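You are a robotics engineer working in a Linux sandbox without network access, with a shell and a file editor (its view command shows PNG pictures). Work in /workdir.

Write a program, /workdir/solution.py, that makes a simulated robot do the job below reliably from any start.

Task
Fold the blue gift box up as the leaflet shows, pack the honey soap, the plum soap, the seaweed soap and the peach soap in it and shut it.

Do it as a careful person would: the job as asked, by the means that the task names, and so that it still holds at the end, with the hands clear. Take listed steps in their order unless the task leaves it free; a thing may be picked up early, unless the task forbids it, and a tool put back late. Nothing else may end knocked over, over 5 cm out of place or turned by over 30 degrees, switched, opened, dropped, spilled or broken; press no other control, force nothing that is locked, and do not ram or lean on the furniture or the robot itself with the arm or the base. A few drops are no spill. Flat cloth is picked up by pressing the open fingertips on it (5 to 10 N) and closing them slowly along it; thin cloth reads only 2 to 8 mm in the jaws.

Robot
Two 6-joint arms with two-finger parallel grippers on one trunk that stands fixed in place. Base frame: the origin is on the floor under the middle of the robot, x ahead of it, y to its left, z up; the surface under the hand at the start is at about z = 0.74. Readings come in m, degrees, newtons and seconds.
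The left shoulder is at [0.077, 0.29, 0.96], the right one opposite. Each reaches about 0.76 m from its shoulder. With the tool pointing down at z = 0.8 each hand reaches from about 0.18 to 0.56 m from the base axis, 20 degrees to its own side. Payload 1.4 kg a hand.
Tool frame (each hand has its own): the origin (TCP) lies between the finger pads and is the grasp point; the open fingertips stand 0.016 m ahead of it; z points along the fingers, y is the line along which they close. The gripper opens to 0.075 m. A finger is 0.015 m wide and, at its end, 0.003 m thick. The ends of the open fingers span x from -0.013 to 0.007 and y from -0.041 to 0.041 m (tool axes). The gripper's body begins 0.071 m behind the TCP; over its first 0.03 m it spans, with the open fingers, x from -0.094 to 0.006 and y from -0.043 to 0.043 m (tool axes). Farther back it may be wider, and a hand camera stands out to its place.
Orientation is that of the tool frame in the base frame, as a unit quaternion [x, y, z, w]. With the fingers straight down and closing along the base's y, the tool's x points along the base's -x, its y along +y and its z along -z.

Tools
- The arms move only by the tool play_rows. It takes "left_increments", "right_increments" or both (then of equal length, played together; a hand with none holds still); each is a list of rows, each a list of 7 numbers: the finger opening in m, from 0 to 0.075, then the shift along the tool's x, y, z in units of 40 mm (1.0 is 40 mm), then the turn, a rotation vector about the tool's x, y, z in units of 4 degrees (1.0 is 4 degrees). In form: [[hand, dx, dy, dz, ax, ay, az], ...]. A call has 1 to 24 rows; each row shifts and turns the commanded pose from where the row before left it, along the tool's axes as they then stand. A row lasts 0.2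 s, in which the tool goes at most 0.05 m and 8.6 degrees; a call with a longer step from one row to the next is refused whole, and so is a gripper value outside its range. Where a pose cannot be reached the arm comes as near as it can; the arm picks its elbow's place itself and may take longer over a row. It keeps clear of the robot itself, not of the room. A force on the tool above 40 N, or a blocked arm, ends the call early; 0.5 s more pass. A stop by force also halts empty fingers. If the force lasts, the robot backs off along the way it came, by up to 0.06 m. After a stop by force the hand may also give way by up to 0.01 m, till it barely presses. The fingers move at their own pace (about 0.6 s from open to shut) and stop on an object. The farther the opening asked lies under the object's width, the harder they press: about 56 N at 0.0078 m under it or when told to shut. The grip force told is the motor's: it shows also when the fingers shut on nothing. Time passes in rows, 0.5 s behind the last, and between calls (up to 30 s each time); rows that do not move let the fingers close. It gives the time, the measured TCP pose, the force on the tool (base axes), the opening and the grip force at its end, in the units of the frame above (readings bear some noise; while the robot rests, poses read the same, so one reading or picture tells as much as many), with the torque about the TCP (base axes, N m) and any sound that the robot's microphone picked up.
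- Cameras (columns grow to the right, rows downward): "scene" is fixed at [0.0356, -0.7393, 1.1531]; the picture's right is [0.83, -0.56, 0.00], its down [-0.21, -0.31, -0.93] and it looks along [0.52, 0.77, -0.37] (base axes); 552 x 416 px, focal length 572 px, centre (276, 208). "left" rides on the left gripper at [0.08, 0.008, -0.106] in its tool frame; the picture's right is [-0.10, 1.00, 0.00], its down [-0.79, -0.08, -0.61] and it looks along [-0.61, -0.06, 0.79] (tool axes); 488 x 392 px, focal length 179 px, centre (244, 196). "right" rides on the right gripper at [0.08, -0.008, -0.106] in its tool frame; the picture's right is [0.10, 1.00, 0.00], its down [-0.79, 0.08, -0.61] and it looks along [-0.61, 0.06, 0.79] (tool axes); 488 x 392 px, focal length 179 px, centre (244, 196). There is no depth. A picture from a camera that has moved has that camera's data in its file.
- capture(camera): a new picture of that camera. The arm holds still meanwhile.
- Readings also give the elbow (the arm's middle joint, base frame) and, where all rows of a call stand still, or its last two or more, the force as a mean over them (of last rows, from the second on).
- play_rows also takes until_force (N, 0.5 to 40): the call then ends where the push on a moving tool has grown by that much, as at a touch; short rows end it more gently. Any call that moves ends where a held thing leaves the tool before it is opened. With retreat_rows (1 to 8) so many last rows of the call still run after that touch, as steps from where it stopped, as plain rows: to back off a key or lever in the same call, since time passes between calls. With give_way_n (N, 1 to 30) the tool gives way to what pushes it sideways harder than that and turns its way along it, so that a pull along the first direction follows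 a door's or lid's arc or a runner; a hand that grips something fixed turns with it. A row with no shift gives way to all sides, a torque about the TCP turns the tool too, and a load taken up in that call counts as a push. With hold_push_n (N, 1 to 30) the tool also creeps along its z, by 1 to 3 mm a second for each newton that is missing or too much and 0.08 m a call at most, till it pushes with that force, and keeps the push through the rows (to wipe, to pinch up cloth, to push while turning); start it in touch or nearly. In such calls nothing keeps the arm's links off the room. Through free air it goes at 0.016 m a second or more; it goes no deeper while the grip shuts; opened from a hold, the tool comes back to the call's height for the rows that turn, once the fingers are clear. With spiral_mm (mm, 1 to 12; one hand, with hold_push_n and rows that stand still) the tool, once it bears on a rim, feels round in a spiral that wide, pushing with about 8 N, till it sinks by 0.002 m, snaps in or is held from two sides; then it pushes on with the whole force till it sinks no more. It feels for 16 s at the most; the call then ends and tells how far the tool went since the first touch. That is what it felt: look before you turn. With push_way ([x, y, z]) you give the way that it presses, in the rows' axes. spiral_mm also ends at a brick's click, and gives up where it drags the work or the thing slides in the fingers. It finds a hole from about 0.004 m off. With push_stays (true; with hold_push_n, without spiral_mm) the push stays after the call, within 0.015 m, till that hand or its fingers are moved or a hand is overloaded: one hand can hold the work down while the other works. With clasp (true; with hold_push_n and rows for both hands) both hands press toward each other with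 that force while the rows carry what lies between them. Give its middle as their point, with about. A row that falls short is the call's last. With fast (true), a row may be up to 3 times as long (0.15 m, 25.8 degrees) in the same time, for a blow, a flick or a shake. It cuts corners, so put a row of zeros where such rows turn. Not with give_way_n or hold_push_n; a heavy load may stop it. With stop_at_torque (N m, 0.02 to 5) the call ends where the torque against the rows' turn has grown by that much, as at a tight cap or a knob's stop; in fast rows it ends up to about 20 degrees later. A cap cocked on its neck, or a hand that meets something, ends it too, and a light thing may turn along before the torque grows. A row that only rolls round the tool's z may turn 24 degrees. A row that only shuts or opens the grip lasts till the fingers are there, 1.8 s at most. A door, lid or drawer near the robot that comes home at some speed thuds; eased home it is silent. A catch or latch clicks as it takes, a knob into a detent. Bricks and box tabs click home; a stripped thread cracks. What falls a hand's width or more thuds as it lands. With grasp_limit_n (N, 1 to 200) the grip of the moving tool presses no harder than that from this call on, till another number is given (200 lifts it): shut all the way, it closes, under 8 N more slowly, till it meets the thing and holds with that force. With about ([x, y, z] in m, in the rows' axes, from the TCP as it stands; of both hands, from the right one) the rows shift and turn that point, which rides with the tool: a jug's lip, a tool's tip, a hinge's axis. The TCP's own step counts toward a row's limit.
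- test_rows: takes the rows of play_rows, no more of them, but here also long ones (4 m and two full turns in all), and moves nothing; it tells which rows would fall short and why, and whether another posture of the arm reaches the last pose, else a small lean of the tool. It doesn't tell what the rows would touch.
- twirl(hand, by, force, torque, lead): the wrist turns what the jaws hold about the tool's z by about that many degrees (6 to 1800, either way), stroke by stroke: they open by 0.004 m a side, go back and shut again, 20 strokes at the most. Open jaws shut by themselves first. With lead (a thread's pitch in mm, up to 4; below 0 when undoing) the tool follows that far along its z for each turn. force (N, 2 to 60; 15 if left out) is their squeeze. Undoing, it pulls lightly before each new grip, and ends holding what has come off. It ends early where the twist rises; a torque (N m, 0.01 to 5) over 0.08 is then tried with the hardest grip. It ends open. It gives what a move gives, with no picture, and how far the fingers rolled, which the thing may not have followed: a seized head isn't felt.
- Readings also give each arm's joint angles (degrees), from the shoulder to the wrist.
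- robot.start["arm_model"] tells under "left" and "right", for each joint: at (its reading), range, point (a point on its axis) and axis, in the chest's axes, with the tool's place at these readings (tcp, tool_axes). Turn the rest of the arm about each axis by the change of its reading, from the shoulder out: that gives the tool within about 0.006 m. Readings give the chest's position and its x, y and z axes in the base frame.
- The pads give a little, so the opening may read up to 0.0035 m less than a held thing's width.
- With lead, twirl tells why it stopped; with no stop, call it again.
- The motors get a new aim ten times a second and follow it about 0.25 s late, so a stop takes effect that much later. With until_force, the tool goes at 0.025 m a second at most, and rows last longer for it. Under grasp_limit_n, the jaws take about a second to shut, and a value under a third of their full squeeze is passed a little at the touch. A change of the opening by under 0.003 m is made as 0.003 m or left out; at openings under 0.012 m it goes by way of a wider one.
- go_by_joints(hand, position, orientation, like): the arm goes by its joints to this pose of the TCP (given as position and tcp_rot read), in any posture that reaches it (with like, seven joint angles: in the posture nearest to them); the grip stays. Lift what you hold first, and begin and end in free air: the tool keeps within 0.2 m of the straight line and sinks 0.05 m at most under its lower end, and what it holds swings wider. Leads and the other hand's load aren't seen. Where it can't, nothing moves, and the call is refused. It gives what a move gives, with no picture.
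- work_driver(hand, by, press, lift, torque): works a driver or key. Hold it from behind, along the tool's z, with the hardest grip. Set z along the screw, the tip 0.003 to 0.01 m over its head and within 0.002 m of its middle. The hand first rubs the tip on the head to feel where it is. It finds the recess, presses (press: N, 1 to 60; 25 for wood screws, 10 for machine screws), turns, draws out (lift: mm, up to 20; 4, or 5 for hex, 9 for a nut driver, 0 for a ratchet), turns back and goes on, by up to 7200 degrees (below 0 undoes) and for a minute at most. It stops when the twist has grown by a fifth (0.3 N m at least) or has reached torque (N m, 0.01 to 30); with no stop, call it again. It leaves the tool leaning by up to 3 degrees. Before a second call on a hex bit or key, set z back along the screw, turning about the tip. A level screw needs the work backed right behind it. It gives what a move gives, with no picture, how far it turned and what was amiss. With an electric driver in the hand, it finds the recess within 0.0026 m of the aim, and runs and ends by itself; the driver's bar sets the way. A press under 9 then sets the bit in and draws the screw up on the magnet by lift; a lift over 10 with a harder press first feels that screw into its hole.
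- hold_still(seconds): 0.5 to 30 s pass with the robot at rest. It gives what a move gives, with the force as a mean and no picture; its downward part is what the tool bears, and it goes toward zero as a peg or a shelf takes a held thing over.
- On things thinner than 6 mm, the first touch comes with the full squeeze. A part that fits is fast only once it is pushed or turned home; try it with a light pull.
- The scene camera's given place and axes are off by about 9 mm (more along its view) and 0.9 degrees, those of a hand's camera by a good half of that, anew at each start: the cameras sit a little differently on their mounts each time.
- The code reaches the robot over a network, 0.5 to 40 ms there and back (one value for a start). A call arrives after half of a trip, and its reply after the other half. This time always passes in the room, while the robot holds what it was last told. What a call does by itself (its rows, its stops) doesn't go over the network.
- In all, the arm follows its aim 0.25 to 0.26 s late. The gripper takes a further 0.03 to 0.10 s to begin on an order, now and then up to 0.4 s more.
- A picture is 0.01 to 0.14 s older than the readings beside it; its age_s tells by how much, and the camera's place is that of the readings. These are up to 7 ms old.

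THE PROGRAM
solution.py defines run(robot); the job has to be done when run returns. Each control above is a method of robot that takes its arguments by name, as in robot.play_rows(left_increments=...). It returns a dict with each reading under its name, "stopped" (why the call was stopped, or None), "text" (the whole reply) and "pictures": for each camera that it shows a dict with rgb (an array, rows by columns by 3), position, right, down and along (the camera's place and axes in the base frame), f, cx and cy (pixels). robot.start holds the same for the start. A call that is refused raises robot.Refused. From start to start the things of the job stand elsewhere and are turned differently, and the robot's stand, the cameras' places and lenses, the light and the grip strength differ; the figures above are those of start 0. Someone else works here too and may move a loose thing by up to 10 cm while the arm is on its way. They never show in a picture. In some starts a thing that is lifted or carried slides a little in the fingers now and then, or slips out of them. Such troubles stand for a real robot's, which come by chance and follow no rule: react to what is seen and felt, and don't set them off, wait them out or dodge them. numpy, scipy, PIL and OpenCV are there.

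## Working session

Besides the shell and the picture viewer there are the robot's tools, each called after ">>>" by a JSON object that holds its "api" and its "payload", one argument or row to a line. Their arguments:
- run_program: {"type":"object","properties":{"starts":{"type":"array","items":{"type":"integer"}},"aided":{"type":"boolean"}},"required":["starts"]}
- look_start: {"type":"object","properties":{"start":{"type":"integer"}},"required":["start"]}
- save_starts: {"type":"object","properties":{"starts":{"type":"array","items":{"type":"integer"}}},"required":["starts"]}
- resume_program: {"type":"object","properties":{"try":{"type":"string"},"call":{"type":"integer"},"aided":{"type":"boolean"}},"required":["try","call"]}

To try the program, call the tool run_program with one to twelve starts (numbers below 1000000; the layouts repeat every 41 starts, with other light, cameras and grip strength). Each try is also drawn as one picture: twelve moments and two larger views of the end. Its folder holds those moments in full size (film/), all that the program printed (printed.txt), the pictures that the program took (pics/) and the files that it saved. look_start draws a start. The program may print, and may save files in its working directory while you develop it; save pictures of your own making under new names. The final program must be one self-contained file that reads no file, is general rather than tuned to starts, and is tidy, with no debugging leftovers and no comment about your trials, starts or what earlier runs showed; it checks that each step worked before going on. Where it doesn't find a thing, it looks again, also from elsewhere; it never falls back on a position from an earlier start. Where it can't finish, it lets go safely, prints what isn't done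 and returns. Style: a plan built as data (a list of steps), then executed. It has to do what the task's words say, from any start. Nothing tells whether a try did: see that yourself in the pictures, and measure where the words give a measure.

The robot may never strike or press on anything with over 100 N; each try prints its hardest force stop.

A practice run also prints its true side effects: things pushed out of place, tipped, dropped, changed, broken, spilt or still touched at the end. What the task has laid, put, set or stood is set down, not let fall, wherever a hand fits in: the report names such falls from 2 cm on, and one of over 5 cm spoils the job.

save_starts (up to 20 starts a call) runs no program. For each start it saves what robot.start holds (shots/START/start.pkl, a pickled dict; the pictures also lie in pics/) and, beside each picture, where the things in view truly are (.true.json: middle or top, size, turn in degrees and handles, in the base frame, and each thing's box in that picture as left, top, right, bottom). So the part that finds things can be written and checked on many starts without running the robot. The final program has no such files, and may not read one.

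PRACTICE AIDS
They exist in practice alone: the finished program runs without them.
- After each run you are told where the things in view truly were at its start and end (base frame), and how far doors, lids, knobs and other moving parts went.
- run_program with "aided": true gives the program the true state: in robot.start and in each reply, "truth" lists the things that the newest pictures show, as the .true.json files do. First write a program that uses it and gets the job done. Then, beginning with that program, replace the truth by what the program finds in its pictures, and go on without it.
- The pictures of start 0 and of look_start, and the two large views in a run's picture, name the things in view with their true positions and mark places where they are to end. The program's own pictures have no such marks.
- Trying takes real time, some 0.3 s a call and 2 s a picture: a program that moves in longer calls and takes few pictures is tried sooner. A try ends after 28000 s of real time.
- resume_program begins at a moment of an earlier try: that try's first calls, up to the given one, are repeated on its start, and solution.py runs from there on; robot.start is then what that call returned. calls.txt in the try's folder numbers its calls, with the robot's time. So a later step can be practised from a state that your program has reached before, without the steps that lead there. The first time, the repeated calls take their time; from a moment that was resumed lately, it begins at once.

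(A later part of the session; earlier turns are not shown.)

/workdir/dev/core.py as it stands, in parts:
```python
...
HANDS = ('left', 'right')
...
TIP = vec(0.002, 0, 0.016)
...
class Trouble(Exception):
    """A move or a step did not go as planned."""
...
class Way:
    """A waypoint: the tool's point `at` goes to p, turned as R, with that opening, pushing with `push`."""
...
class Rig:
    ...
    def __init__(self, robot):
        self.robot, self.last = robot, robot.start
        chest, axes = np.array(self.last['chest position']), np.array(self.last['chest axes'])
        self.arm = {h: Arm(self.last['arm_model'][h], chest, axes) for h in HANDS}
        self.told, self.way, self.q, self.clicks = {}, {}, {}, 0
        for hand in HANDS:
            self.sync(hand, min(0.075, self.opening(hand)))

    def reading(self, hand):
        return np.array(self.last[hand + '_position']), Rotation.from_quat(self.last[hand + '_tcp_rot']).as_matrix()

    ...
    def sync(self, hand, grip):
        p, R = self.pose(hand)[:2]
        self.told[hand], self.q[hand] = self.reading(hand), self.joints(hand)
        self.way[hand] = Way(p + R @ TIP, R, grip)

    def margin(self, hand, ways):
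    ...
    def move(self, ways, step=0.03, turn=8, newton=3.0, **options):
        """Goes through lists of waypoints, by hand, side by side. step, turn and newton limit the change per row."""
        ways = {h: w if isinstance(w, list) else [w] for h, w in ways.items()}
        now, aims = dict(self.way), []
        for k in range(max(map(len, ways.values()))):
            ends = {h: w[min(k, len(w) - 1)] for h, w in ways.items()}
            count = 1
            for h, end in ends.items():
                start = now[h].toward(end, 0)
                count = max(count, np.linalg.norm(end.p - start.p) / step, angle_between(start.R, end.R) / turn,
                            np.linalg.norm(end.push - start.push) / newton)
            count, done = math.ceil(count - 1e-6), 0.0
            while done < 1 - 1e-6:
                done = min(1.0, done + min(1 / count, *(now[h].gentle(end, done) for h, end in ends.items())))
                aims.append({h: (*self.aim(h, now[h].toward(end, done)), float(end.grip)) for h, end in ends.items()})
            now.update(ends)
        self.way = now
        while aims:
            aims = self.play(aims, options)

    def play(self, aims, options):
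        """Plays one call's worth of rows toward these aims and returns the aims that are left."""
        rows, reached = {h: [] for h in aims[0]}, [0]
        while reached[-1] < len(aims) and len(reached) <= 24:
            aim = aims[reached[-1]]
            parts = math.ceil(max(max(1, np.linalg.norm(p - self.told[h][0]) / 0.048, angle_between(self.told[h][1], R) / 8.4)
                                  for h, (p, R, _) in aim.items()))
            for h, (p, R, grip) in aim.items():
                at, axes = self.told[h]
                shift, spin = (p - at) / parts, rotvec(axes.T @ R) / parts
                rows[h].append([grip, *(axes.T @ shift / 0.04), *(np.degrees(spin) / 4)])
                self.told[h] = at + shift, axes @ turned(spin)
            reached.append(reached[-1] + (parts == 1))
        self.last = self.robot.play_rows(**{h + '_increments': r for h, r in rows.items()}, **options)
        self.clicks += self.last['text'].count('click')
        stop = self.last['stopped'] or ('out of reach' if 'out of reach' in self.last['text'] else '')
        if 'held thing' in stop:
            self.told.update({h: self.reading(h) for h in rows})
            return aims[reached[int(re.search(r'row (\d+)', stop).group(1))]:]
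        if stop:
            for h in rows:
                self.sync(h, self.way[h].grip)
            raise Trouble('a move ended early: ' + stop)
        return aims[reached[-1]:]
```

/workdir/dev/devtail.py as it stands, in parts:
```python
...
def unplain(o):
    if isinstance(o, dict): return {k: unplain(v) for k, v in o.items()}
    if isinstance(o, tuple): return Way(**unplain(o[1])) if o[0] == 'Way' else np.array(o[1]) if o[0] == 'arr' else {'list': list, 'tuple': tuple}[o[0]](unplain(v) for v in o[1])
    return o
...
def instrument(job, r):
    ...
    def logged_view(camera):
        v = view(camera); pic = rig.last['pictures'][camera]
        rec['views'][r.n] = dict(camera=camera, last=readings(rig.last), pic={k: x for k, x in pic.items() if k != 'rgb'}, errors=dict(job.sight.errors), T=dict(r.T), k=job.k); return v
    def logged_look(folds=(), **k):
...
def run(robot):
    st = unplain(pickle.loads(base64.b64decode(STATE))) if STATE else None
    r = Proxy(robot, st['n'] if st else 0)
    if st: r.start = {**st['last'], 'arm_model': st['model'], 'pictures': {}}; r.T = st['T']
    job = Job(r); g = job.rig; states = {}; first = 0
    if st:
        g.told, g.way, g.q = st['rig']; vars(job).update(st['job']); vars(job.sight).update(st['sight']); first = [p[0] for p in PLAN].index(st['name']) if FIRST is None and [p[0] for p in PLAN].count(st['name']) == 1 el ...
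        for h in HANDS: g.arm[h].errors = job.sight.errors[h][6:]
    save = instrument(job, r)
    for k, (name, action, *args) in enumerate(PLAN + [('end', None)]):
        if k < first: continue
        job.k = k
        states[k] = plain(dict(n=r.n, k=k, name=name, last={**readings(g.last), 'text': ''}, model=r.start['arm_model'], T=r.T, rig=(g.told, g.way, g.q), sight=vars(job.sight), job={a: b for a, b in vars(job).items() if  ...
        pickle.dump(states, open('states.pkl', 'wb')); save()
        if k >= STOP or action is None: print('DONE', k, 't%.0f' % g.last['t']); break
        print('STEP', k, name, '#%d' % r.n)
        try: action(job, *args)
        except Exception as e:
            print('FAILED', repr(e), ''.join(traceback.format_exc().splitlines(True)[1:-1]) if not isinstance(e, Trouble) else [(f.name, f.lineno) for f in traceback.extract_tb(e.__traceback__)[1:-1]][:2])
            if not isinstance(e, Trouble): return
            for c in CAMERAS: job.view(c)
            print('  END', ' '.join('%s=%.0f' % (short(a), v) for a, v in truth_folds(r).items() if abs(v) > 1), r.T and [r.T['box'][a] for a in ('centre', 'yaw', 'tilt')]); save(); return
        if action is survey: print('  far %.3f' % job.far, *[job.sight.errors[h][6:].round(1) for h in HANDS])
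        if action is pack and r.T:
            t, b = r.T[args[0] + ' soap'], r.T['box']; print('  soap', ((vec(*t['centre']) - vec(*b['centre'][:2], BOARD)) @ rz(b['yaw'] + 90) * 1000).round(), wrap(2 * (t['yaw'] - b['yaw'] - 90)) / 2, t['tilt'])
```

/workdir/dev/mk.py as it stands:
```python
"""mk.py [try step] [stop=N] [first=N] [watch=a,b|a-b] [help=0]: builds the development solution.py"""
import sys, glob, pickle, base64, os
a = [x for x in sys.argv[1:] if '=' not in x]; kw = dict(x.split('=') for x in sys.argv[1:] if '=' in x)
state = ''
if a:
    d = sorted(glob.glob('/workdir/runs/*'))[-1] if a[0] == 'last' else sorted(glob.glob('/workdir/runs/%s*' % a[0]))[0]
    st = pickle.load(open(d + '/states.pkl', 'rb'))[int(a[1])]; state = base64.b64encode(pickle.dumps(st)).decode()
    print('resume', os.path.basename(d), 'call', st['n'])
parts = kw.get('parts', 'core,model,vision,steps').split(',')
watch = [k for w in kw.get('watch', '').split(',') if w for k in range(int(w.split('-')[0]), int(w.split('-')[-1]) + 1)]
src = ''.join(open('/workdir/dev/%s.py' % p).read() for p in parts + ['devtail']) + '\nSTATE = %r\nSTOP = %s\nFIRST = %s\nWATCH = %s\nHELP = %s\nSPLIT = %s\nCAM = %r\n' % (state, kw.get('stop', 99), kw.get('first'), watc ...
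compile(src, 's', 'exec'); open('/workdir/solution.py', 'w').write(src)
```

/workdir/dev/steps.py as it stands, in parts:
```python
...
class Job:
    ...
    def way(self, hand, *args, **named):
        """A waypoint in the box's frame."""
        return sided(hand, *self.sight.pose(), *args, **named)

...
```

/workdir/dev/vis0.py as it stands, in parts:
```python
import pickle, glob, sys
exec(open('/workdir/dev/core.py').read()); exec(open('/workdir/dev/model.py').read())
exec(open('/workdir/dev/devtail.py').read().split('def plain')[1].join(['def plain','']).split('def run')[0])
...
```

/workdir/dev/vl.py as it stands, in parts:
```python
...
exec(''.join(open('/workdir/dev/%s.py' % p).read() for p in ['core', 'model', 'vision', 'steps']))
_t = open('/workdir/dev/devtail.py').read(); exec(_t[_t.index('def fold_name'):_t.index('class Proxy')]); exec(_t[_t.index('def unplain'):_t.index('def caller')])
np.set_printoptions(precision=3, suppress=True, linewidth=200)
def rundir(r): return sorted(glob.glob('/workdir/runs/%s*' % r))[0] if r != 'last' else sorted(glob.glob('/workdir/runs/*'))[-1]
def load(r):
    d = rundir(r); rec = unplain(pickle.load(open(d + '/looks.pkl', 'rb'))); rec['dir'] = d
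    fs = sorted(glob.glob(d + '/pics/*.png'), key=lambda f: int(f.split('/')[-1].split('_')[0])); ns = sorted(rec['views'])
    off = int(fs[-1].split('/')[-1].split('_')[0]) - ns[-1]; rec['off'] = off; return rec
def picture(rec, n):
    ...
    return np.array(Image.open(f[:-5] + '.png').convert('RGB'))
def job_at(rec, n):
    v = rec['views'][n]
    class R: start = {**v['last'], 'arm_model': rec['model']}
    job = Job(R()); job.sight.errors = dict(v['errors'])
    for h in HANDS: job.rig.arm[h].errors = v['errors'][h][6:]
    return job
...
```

>>> {"api": "resume_program", "payload": {
  "try": "081_start23",
  "call": 265,
  "aided": true
}}

```text
start 23: the program ran to its end; ended at 609 s after 97 calls; force stops 0; side effects: gift box lid is still touched; picture: runs/084_start23/film.png
truly, at the start (base frame, m): blue gift box middle [0.444, -0.01, 0.75], turned -90.0 degrees; honey soap middle [0.576, 0.369, 0.758], turned -109.0 degrees; blue gift box inside top [0.448, -0.01, 0.751], turned -90.0 degrees; plum soap middle [0.37, -0.324, 0.758], turned -51.0 degrees; seaweed soap middle [0.493, 0.327, 0.758], turned 129.0 degrees; peach soap middle [0.5, -0.272, 0.758], turned 41.0 degrees; blue gift box right front ear middle [0.36, -0.128, 0.75], turned to -0.0 degrees (shut 90.0, open 0.0); blue gift box front wall middle [0.358, -0.01, 0.75], turned to 0.0 degrees (shut 90.0, open 0.0); blue gift box right outer wall middle [0.444, -0.136, 0.75], turned to 0.0 degrees (shut 90.0, open 0.0); blue gift box right wall top middle [0.444, -0.168, 0.75], turned to -0.0 degrees (shut 90.0, open 0.0); blue gift box left front ear middle [0.36, 0.108, 0.75], turned to -0.0 degrees (shut 90.0, open 0.0); blue gift box right inner wall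 middle [0.444, -0.2, 0.75], turned to -0.0 degrees (shut 90.0, open 0.0); blue gift box left outer wall middle [0.444, 0.116, 0.75], turned to 0.0 degrees (shut 90.0, open 0.0); blue gift box right back ear middle [0.528, -0.128, 0.75], turned to 0.0 degrees (shut 90.0, open 0.0); blue gift box back wall middle [0.53, -0.01, 0.75], turned to -0.0 degrees (shut 90.0, open 0.0); gift box work board middle [0.528, -0.01, 0.744], turned -90.0 degrees
truly, at the end (base frame, m): blue gift box middle [0.401, 0.011, 0.75], turned -95.0 degrees; honey soap middle [0.576, 0.369, 0.758], turned -109.0 degrees; blue gift box inside top [0.405, 0.01, 0.751], turned -95.0 degrees; plum soap middle [0.447, -0.35, 0.758], turned -22.0 degrees; seaweed soap middle [0.493, 0.327, 0.758], turned 129.0 degrees; peach soap middle [0.547, -0.339, 0.758], turned 71.0 degrees; blue gift box left lid wing middle [0.485, 0.113, 0.864], turned to 0.1 degrees (shut 90.0, open 0.0); blue gift box left back ear middle [0.445, 0.11, 0.78], turned to 68.2 degrees (shut 90.0, open 0.0); blue gift box lid middle [0.475, 0.004, 0.863], turned to -12.3 degrees (shut 90.0, open 0.0); blue gift box back wall middle [0.458, 0.005, 0.78], turned to 87.0 degrees (shut 90.0, open 0.0); blue gift box left front ear middle [0.379, 0.106, 0.778], turned to 90.7 degrees (shut 90.0, open 0.0); blue gift box left outer wall middle [0.413, 0.136, 0.75], turned to 0.3 degrees (shut 90.0, open 0.0); blue gift box left wall top middle [0.416, 0.168, 0.751], turned to 1.5 degrees (shut 90.0, open 0.0); blue gift box tuck flap middle [0.497, 0.002, 0.941], turned to -1.1 degrees (shut 90.0, open 0.0); blue gift box left inner wall middle [0.419, 0.198, 0.762], turned to 19.9 degrees (shut 90.0, open 0.0); blue gift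 box front wall middle [0.346, 0.016, 0.78], turned to 91.3 degrees (shut 90.0, open 0.0)
truly, parts that move: blue gift box right front ear turns from 90 (shut) to 0 (open) degrees: -0 at the start, -78.1 to 172 on the way, 89.5 at the end; blue gift box front wall turns from 90 (shut) to 0 (open) degrees: 0 at the start, 0 to 165.4 on the way, 91.3 at the end; blue gift box right outer wall turns from 90 (shut) to 0 (open) degrees: 0 at the start, 0 to 90.4 on the way, 89.5 at the end; blue gift box right wall top turns from 90 (shut) to 0 (open) degrees: -0 at the start, -0 to 87.5 on the way, 86 at the end; blue gift box left front ear turns from 90 (shut) to 0 (open) degrees: -0 at the start, -78.1 to 172 on the way, 90.7 at the end; blue gift box right inner wall turns from 90 (shut) to 0 (open) degrees: -0 at the start, -0 to 121 on the way, 93.3 at the end; blue gift box left outer wall turns from 90 (shut) to 0 (open) degrees: 0 at the start, -0.7 to 1 on the way, 0.3 at the end; blue gift box right back ear turns from 90 (shut) to 0 (open) degrees: 0 at the start, 0 to 172 on the way, 89.5 at the end
```

```bash
cd /workdir && dev/L 084
```

```text
== 084_start23
STEP 21 flatten the right wing #265
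  L#272 t414 flatten_wing:1186 (390 -2 1.2) [ 0.8 -4.  -0.8] q0.91/862 L=-14 rw=-27 !rw -27/-33
STEP 22 roll the right wall #272
  L#279 t430 roll_side:1207 (387 2 0.9) [ 1.1 -3.4 -0.1] q0.84/288 ro=92 rt=17 ri=108 !rw -27/-33
STEP 23 bear on the right wall #279
STEP 24 lock the right wall #280
   NOTE 287 heard: click, click
   NOTE 288 stopped in row 7 (right hand): the held thing left the tool; the commanded pose is now the measured one
STEP 25 hold the right wall #288
STEP 26 let go #289
  L#295 t461 release:1113 (391 3 0.3) [-0.7 -5.8 -0.7] TILT 1 q0.89/488 !rw -27/-33
STEP 27 roll the left wall #295
  L#302 t476 roll_side:1207 (390 4 0.5) [ 0.  -5.1 -1.5] TILT 1 q0.72/405 lo=96 lt=18 li=109 !lo 96/-0
STEP 28 bear on the left wall #302
STEP 29 let go #303
  L#309 t483 release:1113 (400 5 -1.5) [ 3.6 -3.2 -1.5] q0.86/726 !lt 17/2 !li 109/20
STEP 30 lock the left wall #309
FAILED Trouble('the left wall did not click') []
  END F=91 lfe=91 B=87 lt=2 li=20 lbe=68 L=-12 T=-1 [[0.401, 0.011, 0.75], -95.0, 0]
```

```bash
cd /workdir && dev/L 084 24 27 | grep -v NOTE; python dev/vl.py 084 295 302
```

```text
== 084_start23
STEP 24 lock the right wall #280
  m#281 seat_side:1226 r [-26 -94  64] e[-8  1 -6] F[  0   2 -20] g33.7/0 
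  m#282 seat_side:1227 r [-26 -94  69] e[-2 -1 -1] F[0 0 0] g5.6/28 
  m#283 seat_side:1230 r [-26 -94  64] e[-7 -4 -7] F[  0   0 -21] g11.8/1 
  m#284 seat_side:1232 r [-26 -94  64] e[-8 -1 -7] F[  0  -1 -21] g13.7/11 
  m#285 seat_side:1232 r [-26 -94  64] e[-8  0 -6] F[  0  -1 -21] g13.7/10 
  m#286 seat_side:1232 r [-26 -94  64] e[-8  1 -8] F[  0  -1 -20] g14.8/17 
  m#287 seat_side:1232 r [-26 -94  64] e[-7  0 -8] F[ -1  -1 -19] g13.3/9 
  m#288 seat_side:1234 r [-26 -94  64] e[-2 -2 -3] F[0 0 0] g11.8/0 
STEP 25 hold the right wall #288
  m#289 hold_side:1243 r [-26 -94  64] e[-4 -1 -5] F[-1 -1 -9] g5.9/22 
STEP 26 let go #289
  m#290 release:1110 l [26 88 39] e[ 31 -15  55] F[  4  -1 -14] g25.2/0 
  m#291 back_off:915 l [-23  86  93] e[ 27 -13  48] F[  1  -1 -14] g25.2/0 
  m#292 park:924 l [ 52 238 160] e[-2  0 40] F[  4  -1 -17] g0.0/43 
  L#295 t461 release:1113 (391 3 0.3) [-0.7 -5.8 -0.7] TILT 1 q0.89/488 !rw -27/-33
STEP 27 roll the left wall #295
  m#296 roll_side:1201 l [-12 235   9] e[ 36 -24  36] F[-17  14  -4] g0.0/43 
  m#297 roll_side:1202 l [-12  99  44] e[ 33 -20  58] F[ -9  11 -32] g0.0/42 
  m#298 roll_side:1205 l [-12  98  44] e[ 32 -20  56] F[ -5   6 -23] g60.3/0 
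  m#299 roll_side:1206 l [ 3 98 28] e[ 31 -20  51] F[  9  -7 -23] g48.5/0 
  L#302 t476 roll_side:1207 (390 4 0.5) [ 0.  -5.1 -1.5] TILT 1 q0.72/405 lo=96 lt=18 li=109 !lo 96/-0
the box is not where it was expected
295 [0.392 0.008 1.553] {'F': (91, 90), 'B': (89, 88), 'L': (-16, -13), 'T': (-1, None), 'lo': (-1, None), 'lt': (-1, None), 'li': (23, None), 'lfe': (92, None), 'lbe': (90, None), 'lw': (-3, None), 'ro': (90, 90), 'rt': (90, 87), 'ri': (90, 93), 'rfe': (90, 90), 'rbe': (90, 90), 'rw': (-28, -33)}
the box is not where it was expected
302 [ 0.397  0.005 -0.685] {'F': (91, None), 'B': (86, 88), 'L': (-14, -13), 'T': (0, None), 'lo': (80, 0), 'lt': (15, None), 'li': (107, None), 'lfe': (92, 90), 'lbe': (88, 88), 'lw': (2, 0), 'ro': (89, 90), 'rt': (89, 87), 'ri': (88, 93), 'rfe': (90, 90), 'rbe': (90, 90), 'rw': (-27, -33)}
```

View /workdir/v/a.png

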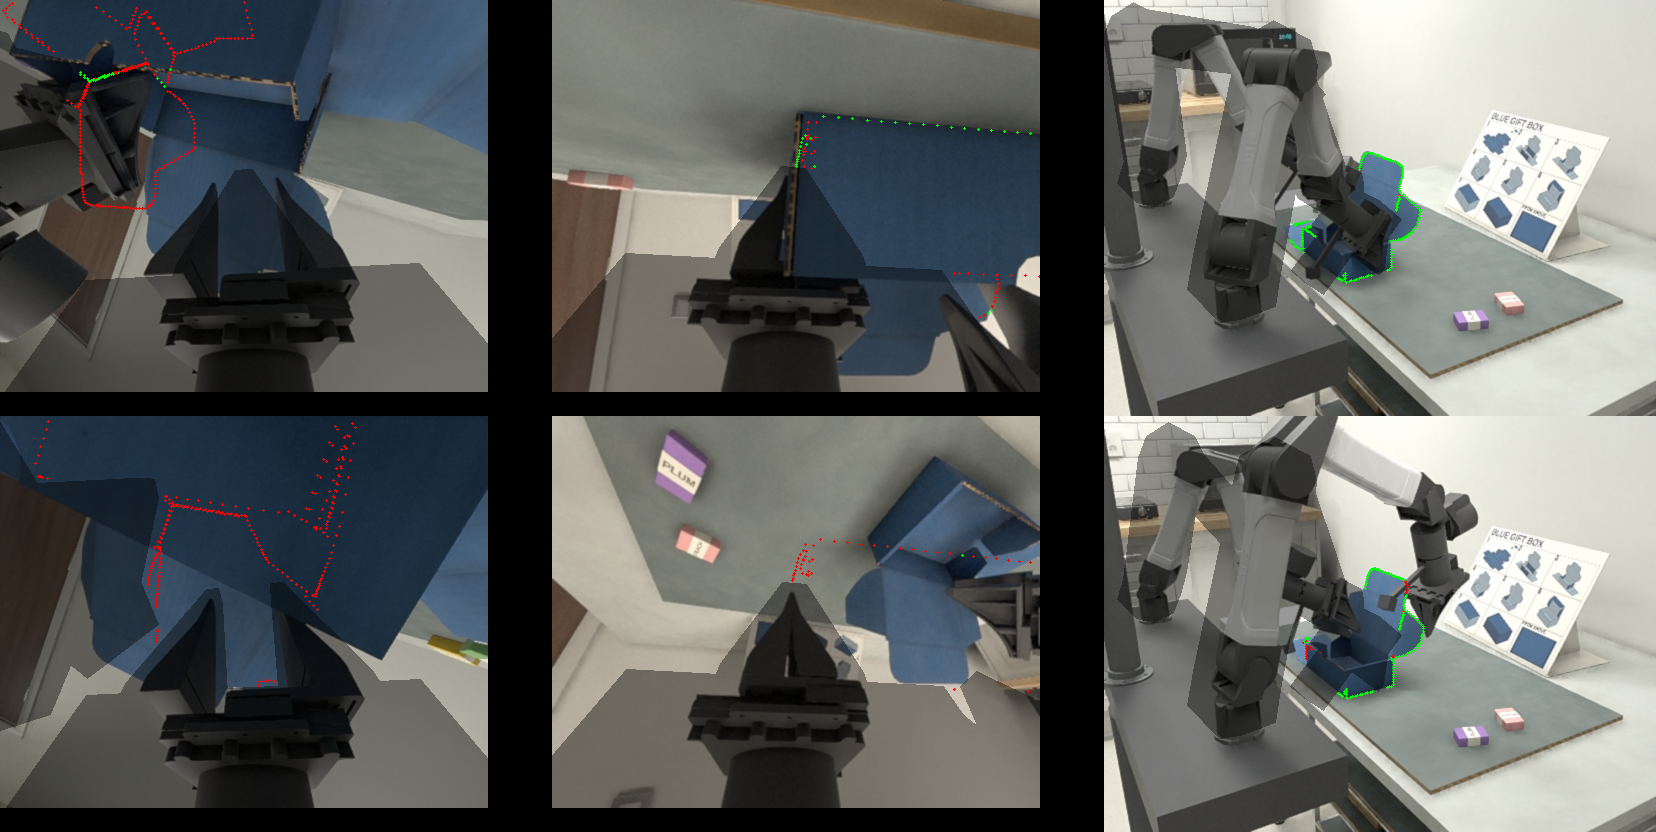

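```bash
cd /workdir && ls runs/084_start23/pics | sed -n 1,12p | tr '\n' ' '; cat $(ls runs/084_start23/pics/*left.json | tail -1) | tr -d ' \n' | cut -c1-500; echo; python - <<'E'
p='dev/core.py'; s=open(p).read()
s=s.replace("""        self.told, self.way, self.q, self.clicks = {}, {}, {}, 0
""","""        self.told, self.wanted, self.way, self.q, self.clicks = {}, {}, {}, {}, 0
""")
s=s.replace("""        self.way[hand] = Way(p + R @ TIP, R, grip)
""","""        self.way[hand], self.wanted[hand] = Way(p + R @ TIP, R, grip), (*self.told[hand], grip)
""")
s=s.replace("""        self.way = now
        while aims:""","""        self.way = now
        self.wanted.update(aims[-1])
        while aims:""")
a=s.index("        if 'held thing' in stop:"); b=s.index("        return aims[reached[-1]:]")
s=s[:a]+"""        if 'held thing' in stop:
            self.told = {h: self.reading(h) for h in HANDS}
            played = reached[int(re.search(r'row (\\d+)', stop).group(1))]
            return [{**self.wanted, **aim} for aim in aims[min(played, len(aims) - 1):]]
        if stop:
            for h in HANDS if self.last['stopped'] else rows:
                self.sync(h, self.way[h].grip)
            raise Trouble('a move ended early: ' + stop)
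"""+s[b:]
open(p,'w').write(s)
p='dev/devtail.py'; s=open(p).read()
s=s.replace("g.told, g.way, g.q = st['rig'];","g.told, g.way, g.q = st['rig']; g.wanted = {h: (*g.told[h], float(g.way[h].grip)) for h in HANDS};")
s=s.replace("pic = rig.last['pictures'][camera]\n","pic = rig.last['pictures'][camera]; cv2.imwrite('v%d.png' % r.n, pic['rgb'][..., ::-1], [cv2.IMWRITE_PNG_COMPRESSION, 1])\n")
open(p,'w').write(s)
p='dev/vl.py'; s=open(p).read()
a=s.index("def load(r):"); b=s.index("def job_at(")
s=s[:a]+"""def load(r):
    d = rundir(r); rec = unplain(pickle.load(open(d + '/looks.pkl', 'rb'))); rec['dir'] = d; return rec
def picture(rec, n): return np.array(Image.open('%s/v%d.png' % (rec['dir'], n)).convert('RGB'))
"""+s[b:]
open(p,'w').write(s)
E
df -h /workdir | tail -1; du -sh runs; python dev/mk.py 084 24
```

```text
309_scene.json 309_scene.png 314_left.json 314_left.png 315_right.json 315_right.png 316_scene.json 316_scene.png 321_left.json 321_left.png 322_right.json 322_right.png {"position":[0.3317,0.0861,0.8211],"right":[-0.0106,0.9975,-0.07],"down":[-0.0913,0.0687,0.9934],"along":[0.9958,0.0169,0.0903],"f":179.2,"cx":244.0,"cy":196.0,"age_s":0.032}

/dev/vda        252G  2.6G   79G   4% /
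1.1G	runs
resume 084_start23 call 280
```

```bash
cd /workdir && python - <<'E'
p='dev/core.py'; s=open(p).read()
s=s.replace("            aims = self.play(aims, options)\n","            aims, options = self.play(aims, options), {}\n")
open(p,'w').write(s)
E
python dev/mk.py 084 24
```

```text
resume 084_start23 call 280
```

>>> {"api": "resume_program", "payload": {
  "try": "084_start23",
  "call": 280,
  "aided": true
}}

```text
start 23: the program ran to its end; ended at 702 s after 180 calls; force stops 0; side effects: none; picture: runs/085_start23/film.png
truly, at the start (base frame, m): blue gift box middle [0.444, -0.01, 0.75], turned -90.0 degrees; honey soap middle [0.576, 0.369, 0.758], turned -109.0 degrees; blue gift box inside top [0.448, -0.01, 0.751], turned -90.0 degrees; plum soap middle [0.37, -0.324, 0.758], turned -51.0 degrees; seaweed soap middle [0.493, 0.327, 0.758], turned 129.0 degrees; peach soap middle [0.5, -0.272, 0.758], turned 41.0 degrees; blue gift box right front ear middle [0.36, -0.128, 0.75], turned to -0.0 degrees (shut 90.0, open 0.0); blue gift box front wall middle [0.358, -0.01, 0.75], turned to 0.0 degrees (shut 90.0, open 0.0); blue gift box right outer wall middle [0.444, -0.136, 0.75], turned to 0.0 degrees (shut 90.0, open 0.0); blue gift box right wall top middle [0.444, -0.168, 0.75], turned to -0.0 degrees (shut 90.0, open 0.0); blue gift box left front ear middle [0.36, 0.108, 0.75], turned to -0.0 degrees (shut 90.0, open 0.0); blue gift box right inner wall middle [0.444, -0.2, 0.75], turned to -0.0 degrees (shut 90.0, open 0.0); blue gift box left outer wall middle [0.444, 0.116, 0.75], turned to 0.0 degrees (shut 90.0, open 0.0); blue gift box right back ear middle [0.528, -0.128, 0.75], turned to 0.0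 degrees (shut 90.0, open 0.0); blue gift box back wall middle [0.53, -0.01, 0.75], turned to -0.0 degrees (shut 90.0, open 0.0); gift box work board middle [0.528, -0.01, 0.744], turned -90.0 degrees
truly, at the end (base frame, m): blue gift box left wall top middle [0.4, 0.103, 0.81], turned to 86.6 degrees (shut 90.0, open 0.0); blue gift box right wall top middle [0.392, -0.084, 0.81], turned to 86.5 degrees (shut 90.0, open 0.0); blue gift box left outer wall middle [0.4, 0.105, 0.78], turned to 89.6 degrees (shut 90.0, open 0.0); blue gift box left lid wing middle [0.4, 0.097, 0.785], turned to 89.0 degrees (shut 90.0, open 0.0); blue gift box left inner wall middle [0.4, 0.1, 0.781], turned to 92.7 degrees (shut 90.0, open 0.0); blue gift box right outer wall middle [0.392, -0.087, 0.78], turned to 89.6 degrees (shut 90.0, open 0.0); blue gift box right lid wing middle [0.392, -0.079, 0.785], turned to 89.0 degrees (shut 90.0, open 0.0); blue gift box right inner wall middle [0.392, -0.082, 0.781], turned to 92.8 degrees (shut 90.0, open 0.0); blue gift box lid middle [0.397, 0.009, 0.808], turned to 91.5 degrees (shut 90.0, open 0.0); blue gift box tuck flap middle [0.342, 0.012, 0.779], turned to 88.0 degrees (shut 90.0, open 0.0); blue gift box front wall middle [0.34, 0.012, 0.78], turned to 89.4 degrees (shut 90.0, open 0.0); gift box work board middle [0.528, -0.01, 0.744], turned -90.0 degrees
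truly, parts that move: blue gift box right front ear turns from 90 (shut) to 0 (open) degrees: -0 at the start, -0 to 90.7 on the way, 89.5 at the end; blue gift box front wall turns from 90 (shut) to 0 (open) degrees: 0 at the start, 0 to 89.7 on the way, 89.4 at the end; blue gift box right outer wall turns from 90 (shut) to 0 (open) degrees: 0 at the start, 0 to 90.4 on the way, 89.6 at the end; blue gift box right wall top turns from 90 (shut) to 0 (open) degrees: -0 at the start, -0 to 87.9 on the way, 86.5 at the end; blue gift box left front ear turns from 90 (shut) to 0 (open) degrees: -0 at the start, -0 to 92.6 on the way, 89.5 at the end; blue gift box right inner wall turns from 90 (shut) to 0 (open) degrees: -0 at the start, -0 to 124.8 on the way, 92.8 at the end; blue gift box left outer wall turns from 90 (shut) to 0 (open) degrees: 0 at the start, 0 to 90.5 on the way, 89.6 at the end; blue gift box right back ear turns from 90 (shut) to 0 (open) degrees: 0 at the start, 0 to 90.3 on the way, 89.9 at the end
```

```bash
cd /workdir && dev/L 085
```

```text
== 085_start23
STEP 24 lock the right wall #280
   NOTE 287 heard: click, click
   NOTE 288 stopped in row 7 (right hand): the held thing left the tool; the commanded pose is now the measured one
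STEP 25 hold the right wall #289
STEP 26 let go #290
  L#296 t462 release:1115 (389 0 1.5) [ 0.1 -5.9 -0.5] q0.92/553 !rw -27/-33
STEP 27 roll the left wall #296
  L#303 t477 roll_side:1209 (390 -3 1.2) [ 0.9 -4.5 -0.8] q0.84/278 lo=87 lt=16 li=108 !rw -27/-33
STEP 28 bear on the left wall #303
STEP 29 let go #304
  L#310 t484 release:1115 (392 -3 1.0) [ 1.9 -4.1 -1. ] q0.85/713 !lo 92/86 !li 109/115
STEP 30 lock the left wall #310
   NOTE 317 heard: click, click
   NOTE 318 stopped in row 7 (left hand): the held thing left the tool; the commanded pose is now the measured one
STEP 31 let go #319
  L#325 t512 release:1115 (396 -0 -2.4) [ 1.8 -4.4 -1.4] q0.93/1015
STEP 32 pack the honey soap #325
  L#337 t528 stow:1283 (395 -1 -2.8) [ 0.9 -4.9 -1.8] q0.86/786
  soap [ 2. 63. 11.] 0.0 0
STEP 33 pack the plum soap #342
  L#354 t551 stow:1283 (394 0 -2.2) [ 1.5 -4.  -1.2] q0.84/573
  soap [  3. -60.  11.] 0.0 0
STEP 34 pack the seaweed soap #359
  L#372 t578 stow:1283 (395 -1 -2.4) [ 1.6 -4.7 -1.4] q0.81/486
  soap [-1. 26. 11.] 0.0 0
STEP 35 pack the peach soap #377
  L#389 t604 stow:1283 (394 0 -2.1) [ 0.9 -3.8 -1.1] q0.80/643
  soap [  5. -19.  11.] -1.0 0
STEP 36 hold the tuck #394
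  L#398 t614 hold_tuck:1315 (395 -0 -2.3) [ 2.1 -4.1 -1.3] q0.85/983 L=-13 T=2
  L#405 t625 hold_tuck:1321 (395 0 -3.0) [ 1.8 -4.9 -1. ] q0.82/871 L=2 T=6
STEP 37 fold the left wing #405
  L#413 t636 fold_wing:1349 (397 1 -4.6) [ 1.4 -5.  -1.6] q0.80/882 L=2 lw=93
STEP 38 let go #413
STEP 39 hold the tuck #414
  L#418 t642 hold_tuck:1315 (397 2 -4.2) [ 1.1 -4.3 -1.2] q0.87/1102 L=-5 T=3
  L#425 t652 hold_tuck:1321 (397 3 -4.5) [ 2.2 -3.3 -1.5] q0.87/913 L=4 T=4
STEP 40 fold the right wing #425
  L#433 t664 fold_wing:1349 (403 7 -2.0) [ 0.9 -5.4 -1. ] q0.81/699 L=4 rw=85
STEP 41 fold the tuck #433
STEP 42 let go #435
STEP 43 shut the lid #436
  L#440 t674 shut_lid:1365 (402 6 -2.2) [ 1.7 -5.4 -1.2] q0.79/1272 L=-1 T=49 !lw 94/89
  L#460 t702 shut_lid:1391 (396 3 -3.5) [-0.1 -5.6 -0.5] q0.84/608 L=90 T=87 !lw 94/89
DONE 44 t702
```

```bash
cd /workdir; wc -l dev/*.py; sed -n 1,400p dev/core.py
```

```text
    15 dev/a_cal.py
    18 dev/a_cal2.py
    23 dev/a_cal3.py
   254 dev/core.py
     9 dev/des.py
    94 dev/devtail.py
    89 dev/dry.py
    29 dev/e1.py
    57 dev/fitcoll.py
    32 dev/h0.py
    34 dev/kin.py
    68 dev/lib0.py
   121 dev/lib1.py
    12 dev/mk.py
    48 dev/model.py
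    37 dev/opt.py
    20 dev/rect.py
     5 dev/rect2.py
    25 dev/sheet.py
   783 dev/steps.py
   504 dev/steps_v1.py
    11 dev/t1.py
    32 dev/t2.py
    40 dev/t3.py
    26 dev/t4.py
    13 dev/t5.py
    18 dev/top.py
    23 dev/v0.py
    75 dev/vis0.py
   352 dev/vision.py
    40 dev/vl.py
    22 dev/x_cal.py
    25 dev/x_pry.py
    12 dev/x_t.py
  2966 total
import math
import re

import cv2
import numpy as np
from scipy.optimize import least_squares
from scipy.spatial.transform import Rotation


def vec(*a):
    return np.array(a, float)


def rot(axis, deg):
    x, y, z = np.asarray(axis, float) / np.linalg.norm(axis)
    k = np.array([[0, -z, y], [z, 0, -x], [-y, x, 0]])
    return np.eye(3) + sin(deg) * k + (1 - cos(deg)) * k @ k


def sin(deg):
    return math.sin(math.radians(deg))


def cos(deg):
    return math.cos(math.radians(deg))


def rx(deg):
    return rot((1, 0, 0), deg)


def ry(deg):
    return rot((0, 1, 0), deg)


def rz(deg):
    return rot((0, 0, 1), deg)


def rotvec(R):
    return Rotation.from_matrix(R).as_rotvec()


def turned(v):
    return Rotation.from_rotvec(v).as_matrix()


def angle_between(A, B):
    return np.degrees(np.linalg.norm(rotvec(A.T @ B)))


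def wrap(deg):
    return (deg + 180) % 360 - 180


BOARD, TABLE = 0.749, 0.74
HANDS = ('left', 'right')
SIDE = {'left': 1, 'right': -1}
OTHER = {'left': 'right', 'right': 'left'}
DOWN = np.diag([-1.0, 1.0, -1.0])
TIP = vec(0.002, 0, 0.016)
BULK = np.array([(-0.094, 0.047, -0.071), (-0.094, -0.047, -0.071), (0.1, 0.02, -0.1), (0.1, -0.02, -0.1)])
STAND = vec(0.17, 0, 0.885)
JOINTS = [0, 1, 3, 4, 5, 6]
JOINT_STIFFNESS = vec(80, 80, 80, 11, 10, 10)


class Trouble(Exception):
    """A move or a step did not go as planned."""


class Arm:
    """Kinematics of one arm."""

    def __init__(self, model, chest, chest_axes):
        self.at = np.array(model['at'])[JOINTS]
        self.range = np.array(model['range'])[JOINTS]
        self.point = np.array(model['point'])[JOINTS] @ chest_axes + chest
        self.axis = np.array(model['axis'])[JOINTS] @ chest_axes
        self.axis /= np.linalg.norm(self.axis, axis=1)[:, None]
        self.tcp = np.array(model['tcp']) @ chest_axes + chest
        self.axes = Rotation.from_matrix((np.array(model['tool_axes']) @ chest_axes).T).as_matrix()
        self.errors = np.zeros(7)

    def error_shares(self, q):
        """How the arm's errors (six joint offsets and the shoulder's sag) add to each joint's reading."""
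        points = self.forward(q)[2]
        return np.c_[np.eye(6), np.eye(6)[1] * (np.linalg.norm((points[4] - points[1])[:2]) - 0.28)]

    def error(self, q):
        return self.error_shares(q) @ self.errors

    def forward(self, q):
        R, t, points, axes = np.eye(3), np.zeros(3), [], []
        for point, axis, angle in zip(self.point, self.axis, q - self.at):
            points.append(R @ point + t)
            axes.append(R @ axis)
            turn = rot(axis, angle)
            t = t + R @ (point - turn @ point)
            R = R @ turn
        return R @ self.tcp + t, R @ self.axes, np.array(points), np.array(axes)

    def limits(self):
        return self.range[:, 0] + self.errors[:6], self.range[:, 1] + self.errors[:6]

    def inverse(self, p, R, q):
        for _ in range(60):
            at, axes_at, points, axes = self.forward(q)
            error = np.r_[p - at, 0.2 * rotvec(R @ axes_at.T)]
            if np.linalg.norm(error) < 5e-5:
                break
            J = np.r_[np.cross(axes, at - points).T, 0.2 * axes.T]
            step = np.degrees(np.linalg.solve(J.T @ J + 1e-4 * np.eye(6), J.T @ error))
            q = np.clip(q + step * min(1, 15 / abs(step).max()), *self.limits())
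        return q, np.linalg.norm(error)


class Way:
    """A waypoint: the tool's point `at` goes to p, turned as R, with that opening, pushing with `push`."""

    def __init__(self, p, R, grip=0.0, at=TIP, push=(0, 0, 0)):
        self.p, self.R, self.grip = np.array(p, float), R, grip
        self.at, self.push = np.array(at, float), np.array(push, float)

    def but(self, shift=(0, 0, 0), **changes):
        return Way(**{**vars(self), 'p': self.p + shift, **changes})

    def toward(self, end, part):
        p = self.p + self.R @ (end.at - self.at)
        return Way(p + part * (end.p - p), self.R @ turned(part * rotvec(self.R.T @ end.R)),
                   end.grip, end.at, self.push + part * (end.push - self.push))

    def gentle(self, end, part):
        """How much of the way one row may cover, so that the fingers come down slowly on the box and the board."""
        start, here, last = (self.toward(end, f).height() for f in (0, part, 1))
        return np.interp(here, (0.02, 0.04, 0.085, 0.13), (0.005, 0.011, 0.012, 0.04)) / max(start - last, 1e-6)

    def height(self):
        tips = [TIP + (0, side * self.grip / 2, 0) - self.at for side in (-1, 1)]
        return min((self.p + self.R @ tip)[2] for tip in tips) - BOARD


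class Rig:
    """Moves both hands through waypoints and keeps track of what they were told."""

    def __init__(self, robot):
        self.robot, self.last = robot, robot.start
        chest, axes = np.array(self.last['chest position']), np.array(self.last['chest axes'])
        self.arm = {h: Arm(self.last['arm_model'][h], chest, axes) for h in HANDS}
        self.told, self.wanted, self.way, self.q, self.clicks = {}, {}, {}, {}, 0
        for hand in HANDS:
            self.sync(hand, min(0.075, self.opening(hand)))

    def reading(self, hand):
        return np.array(self.last[hand + '_position']), Rotation.from_quat(self.last[hand + '_tcp_rot']).as_matrix()

    def joints(self, hand):
        return np.array(self.last[hand + '_joint angles'])[JOINTS]

    def pose(self, hand):
        """The tool's place and axes, then the joints' points and axes, with the arm's errors made up for."""
        arm, q = self.arm[hand], self.joints(hand)
        return arm.forward(q + arm.error(q))

    def opening(self, hand):
        return self.last[hand + '_grip_width']

    def point(self, hand):
        p, R = self.pose(hand)[:2]
        return p + R @ self.way[hand].at

    def sync(self, hand, grip):
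        p, R = self.pose(hand)[:2]
        self.told[hand], self.q[hand] = self.reading(hand), self.joints(hand)
        self.way[hand], self.wanted[hand] = Way(p + R @ TIP, R, grip), (*self.told[hand], grip)

    def margin(self, hand, ways):
        """What the arm has to spare at these waypoints: degrees in the joints, millimetres to the robot's own stand."""
        arm, q, spare = self.arm[hand], self.arm[hand].at, 90
        for way in ways:
            q, error = arm.inverse(way.p - way.R @ way.at, way.R, q)
            low, high = arm.limits()
            p, R, joints, _ = arm.forward(q)
            body = np.r_[p + BULK @ R.T, joints[3:] - (0.045, 0, 0.045)]
            spare = min(spare, -1000 * error if error > 1e-3 else np.minimum(q - low, high - q).min(),
                        1000 * (body - STAND)[:, ::2].max(1).min())
        return spare

    def aim(self, hand, way):
        """The pose to ask for, so that the soft joints push as the waypoint says."""
        arm = self.arm[hand]
        q, error = arm.inverse(way.p - way.R @ way.at, way.R, self.q[hand])
        if error > 1e-3:
            raise Trouble('the %s hand cannot reach %s' % (hand, way.p.round(3)))
        self.q[hand] = q
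        points, axes = arm.forward(q)[2:]
        return arm.forward(q - arm.error(q) + np.degrees(np.cross(axes, way.p - points) @ way.push / JOINT_STIFFNESS))[:2]

    def push(self, hand):
        """The force of the tool, from how far its joints trail their aim."""
        arm, q = self.arm[hand], self.joints(hand)
        a, A, points, axes = arm.forward(q)
        (p, R), (told_p, told_R) = self.reading(hand), self.told[hand]
        lag = np.radians(arm.inverse(a + told_p - p, told_R @ R.T @ A, q)[0] - q)
        weight = vec(1, 1, 1, 4, 4, 4)
        levers = np.cross(axes, a + A @ self.way[hand].at - points)
        return np.linalg.lstsq(levers * weight[:, None], weight * JOINT_STIFFNESS * lag, rcond=None)[0]

    def move(self, ways, step=0.03, turn=8, newton=3.0, **options):
        """Goes through lists of waypoints, by hand, side by side. step, turn and newton limit the change per row."""
        ways = {h: w if isinstance(w, list) else [w] for h, w in ways.items()}
        now, aims = dict(self.way), []
        for k in range(max(map(len, ways.values()))):
            ends = {h: w[min(k, len(w) - 1)] for h, w in ways.items()}
            count = 1
            for h, end in ends.items():
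                start = now[h].toward(end, 0)
                count = max(count, np.linalg.norm(end.p - start.p) / step, angle_between(start.R, end.R) / turn,
                            np.linalg.norm(end.push - start.push) / newton)
            count, done = math.ceil(count - 1e-6), 0.0
            while done < 1 - 1e-6:
                done = min(1.0, done + min(1 / count, *(now[h].gentle(end, done) for h, end in ends.items())))
                aims.append({h: (*self.aim(h, now[h].toward(end, done)), float(end.grip)) for h, end in ends.items()})
            now.update(ends)
        self.way = now
        self.wanted.update(aims[-1])
        while aims:
            aims, options = self.play(aims, options), {}

    def play(self, aims, options):
        """Plays one call's worth of rows toward these aims and returns the aims that are left."""
        rows, reached = {h: [] for h in aims[0]}, [0]
        while reached[-1] < len(aims) and len(reached) <= 24:
            aim = aims[reached[-1]]
            parts = math.ceil(max(max(1, np.linalg.norm(p - self.told[h][0]) / 0.048, angle_between(self.told[h][1], R) / 8.4)
                                  for h, (p, R, _) in aim.items()))
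            for h, (p, R, grip) in aim.items():
                at, axes = self.told[h]
                shift, spin = (p - at) / parts, rotvec(axes.T @ R) / parts
                rows[h].append([grip, *(axes.T @ shift / 0.04), *(np.degrees(spin) / 4)])
                self.told[h] = at + shift, axes @ turned(spin)
            reached.append(reached[-1] + (parts == 1))
        self.last = self.robot.play_rows(**{h + '_increments': r for h, r in rows.items()}, **options)
        self.clicks += self.last['text'].count('click')
        stop = self.last['stopped'] or ('out of reach' if 'out of reach' in self.last['text'] else '')
        if 'held thing' in stop:
            self.told = {h: self.reading(h) for h in HANDS}
            played = reached[int(re.search(r'row (\d+)', stop).group(1))]
            return [{**self.wanted, **aim} for aim in aims[min(played, len(aims) - 1):]]
        if stop:
            for h in HANDS if self.last['stopped'] else rows:
                self.sync(h, self.way[h].grip)
            raise Trouble('a move ended early: ' + stop)
        return aims[reached[-1]:]
```

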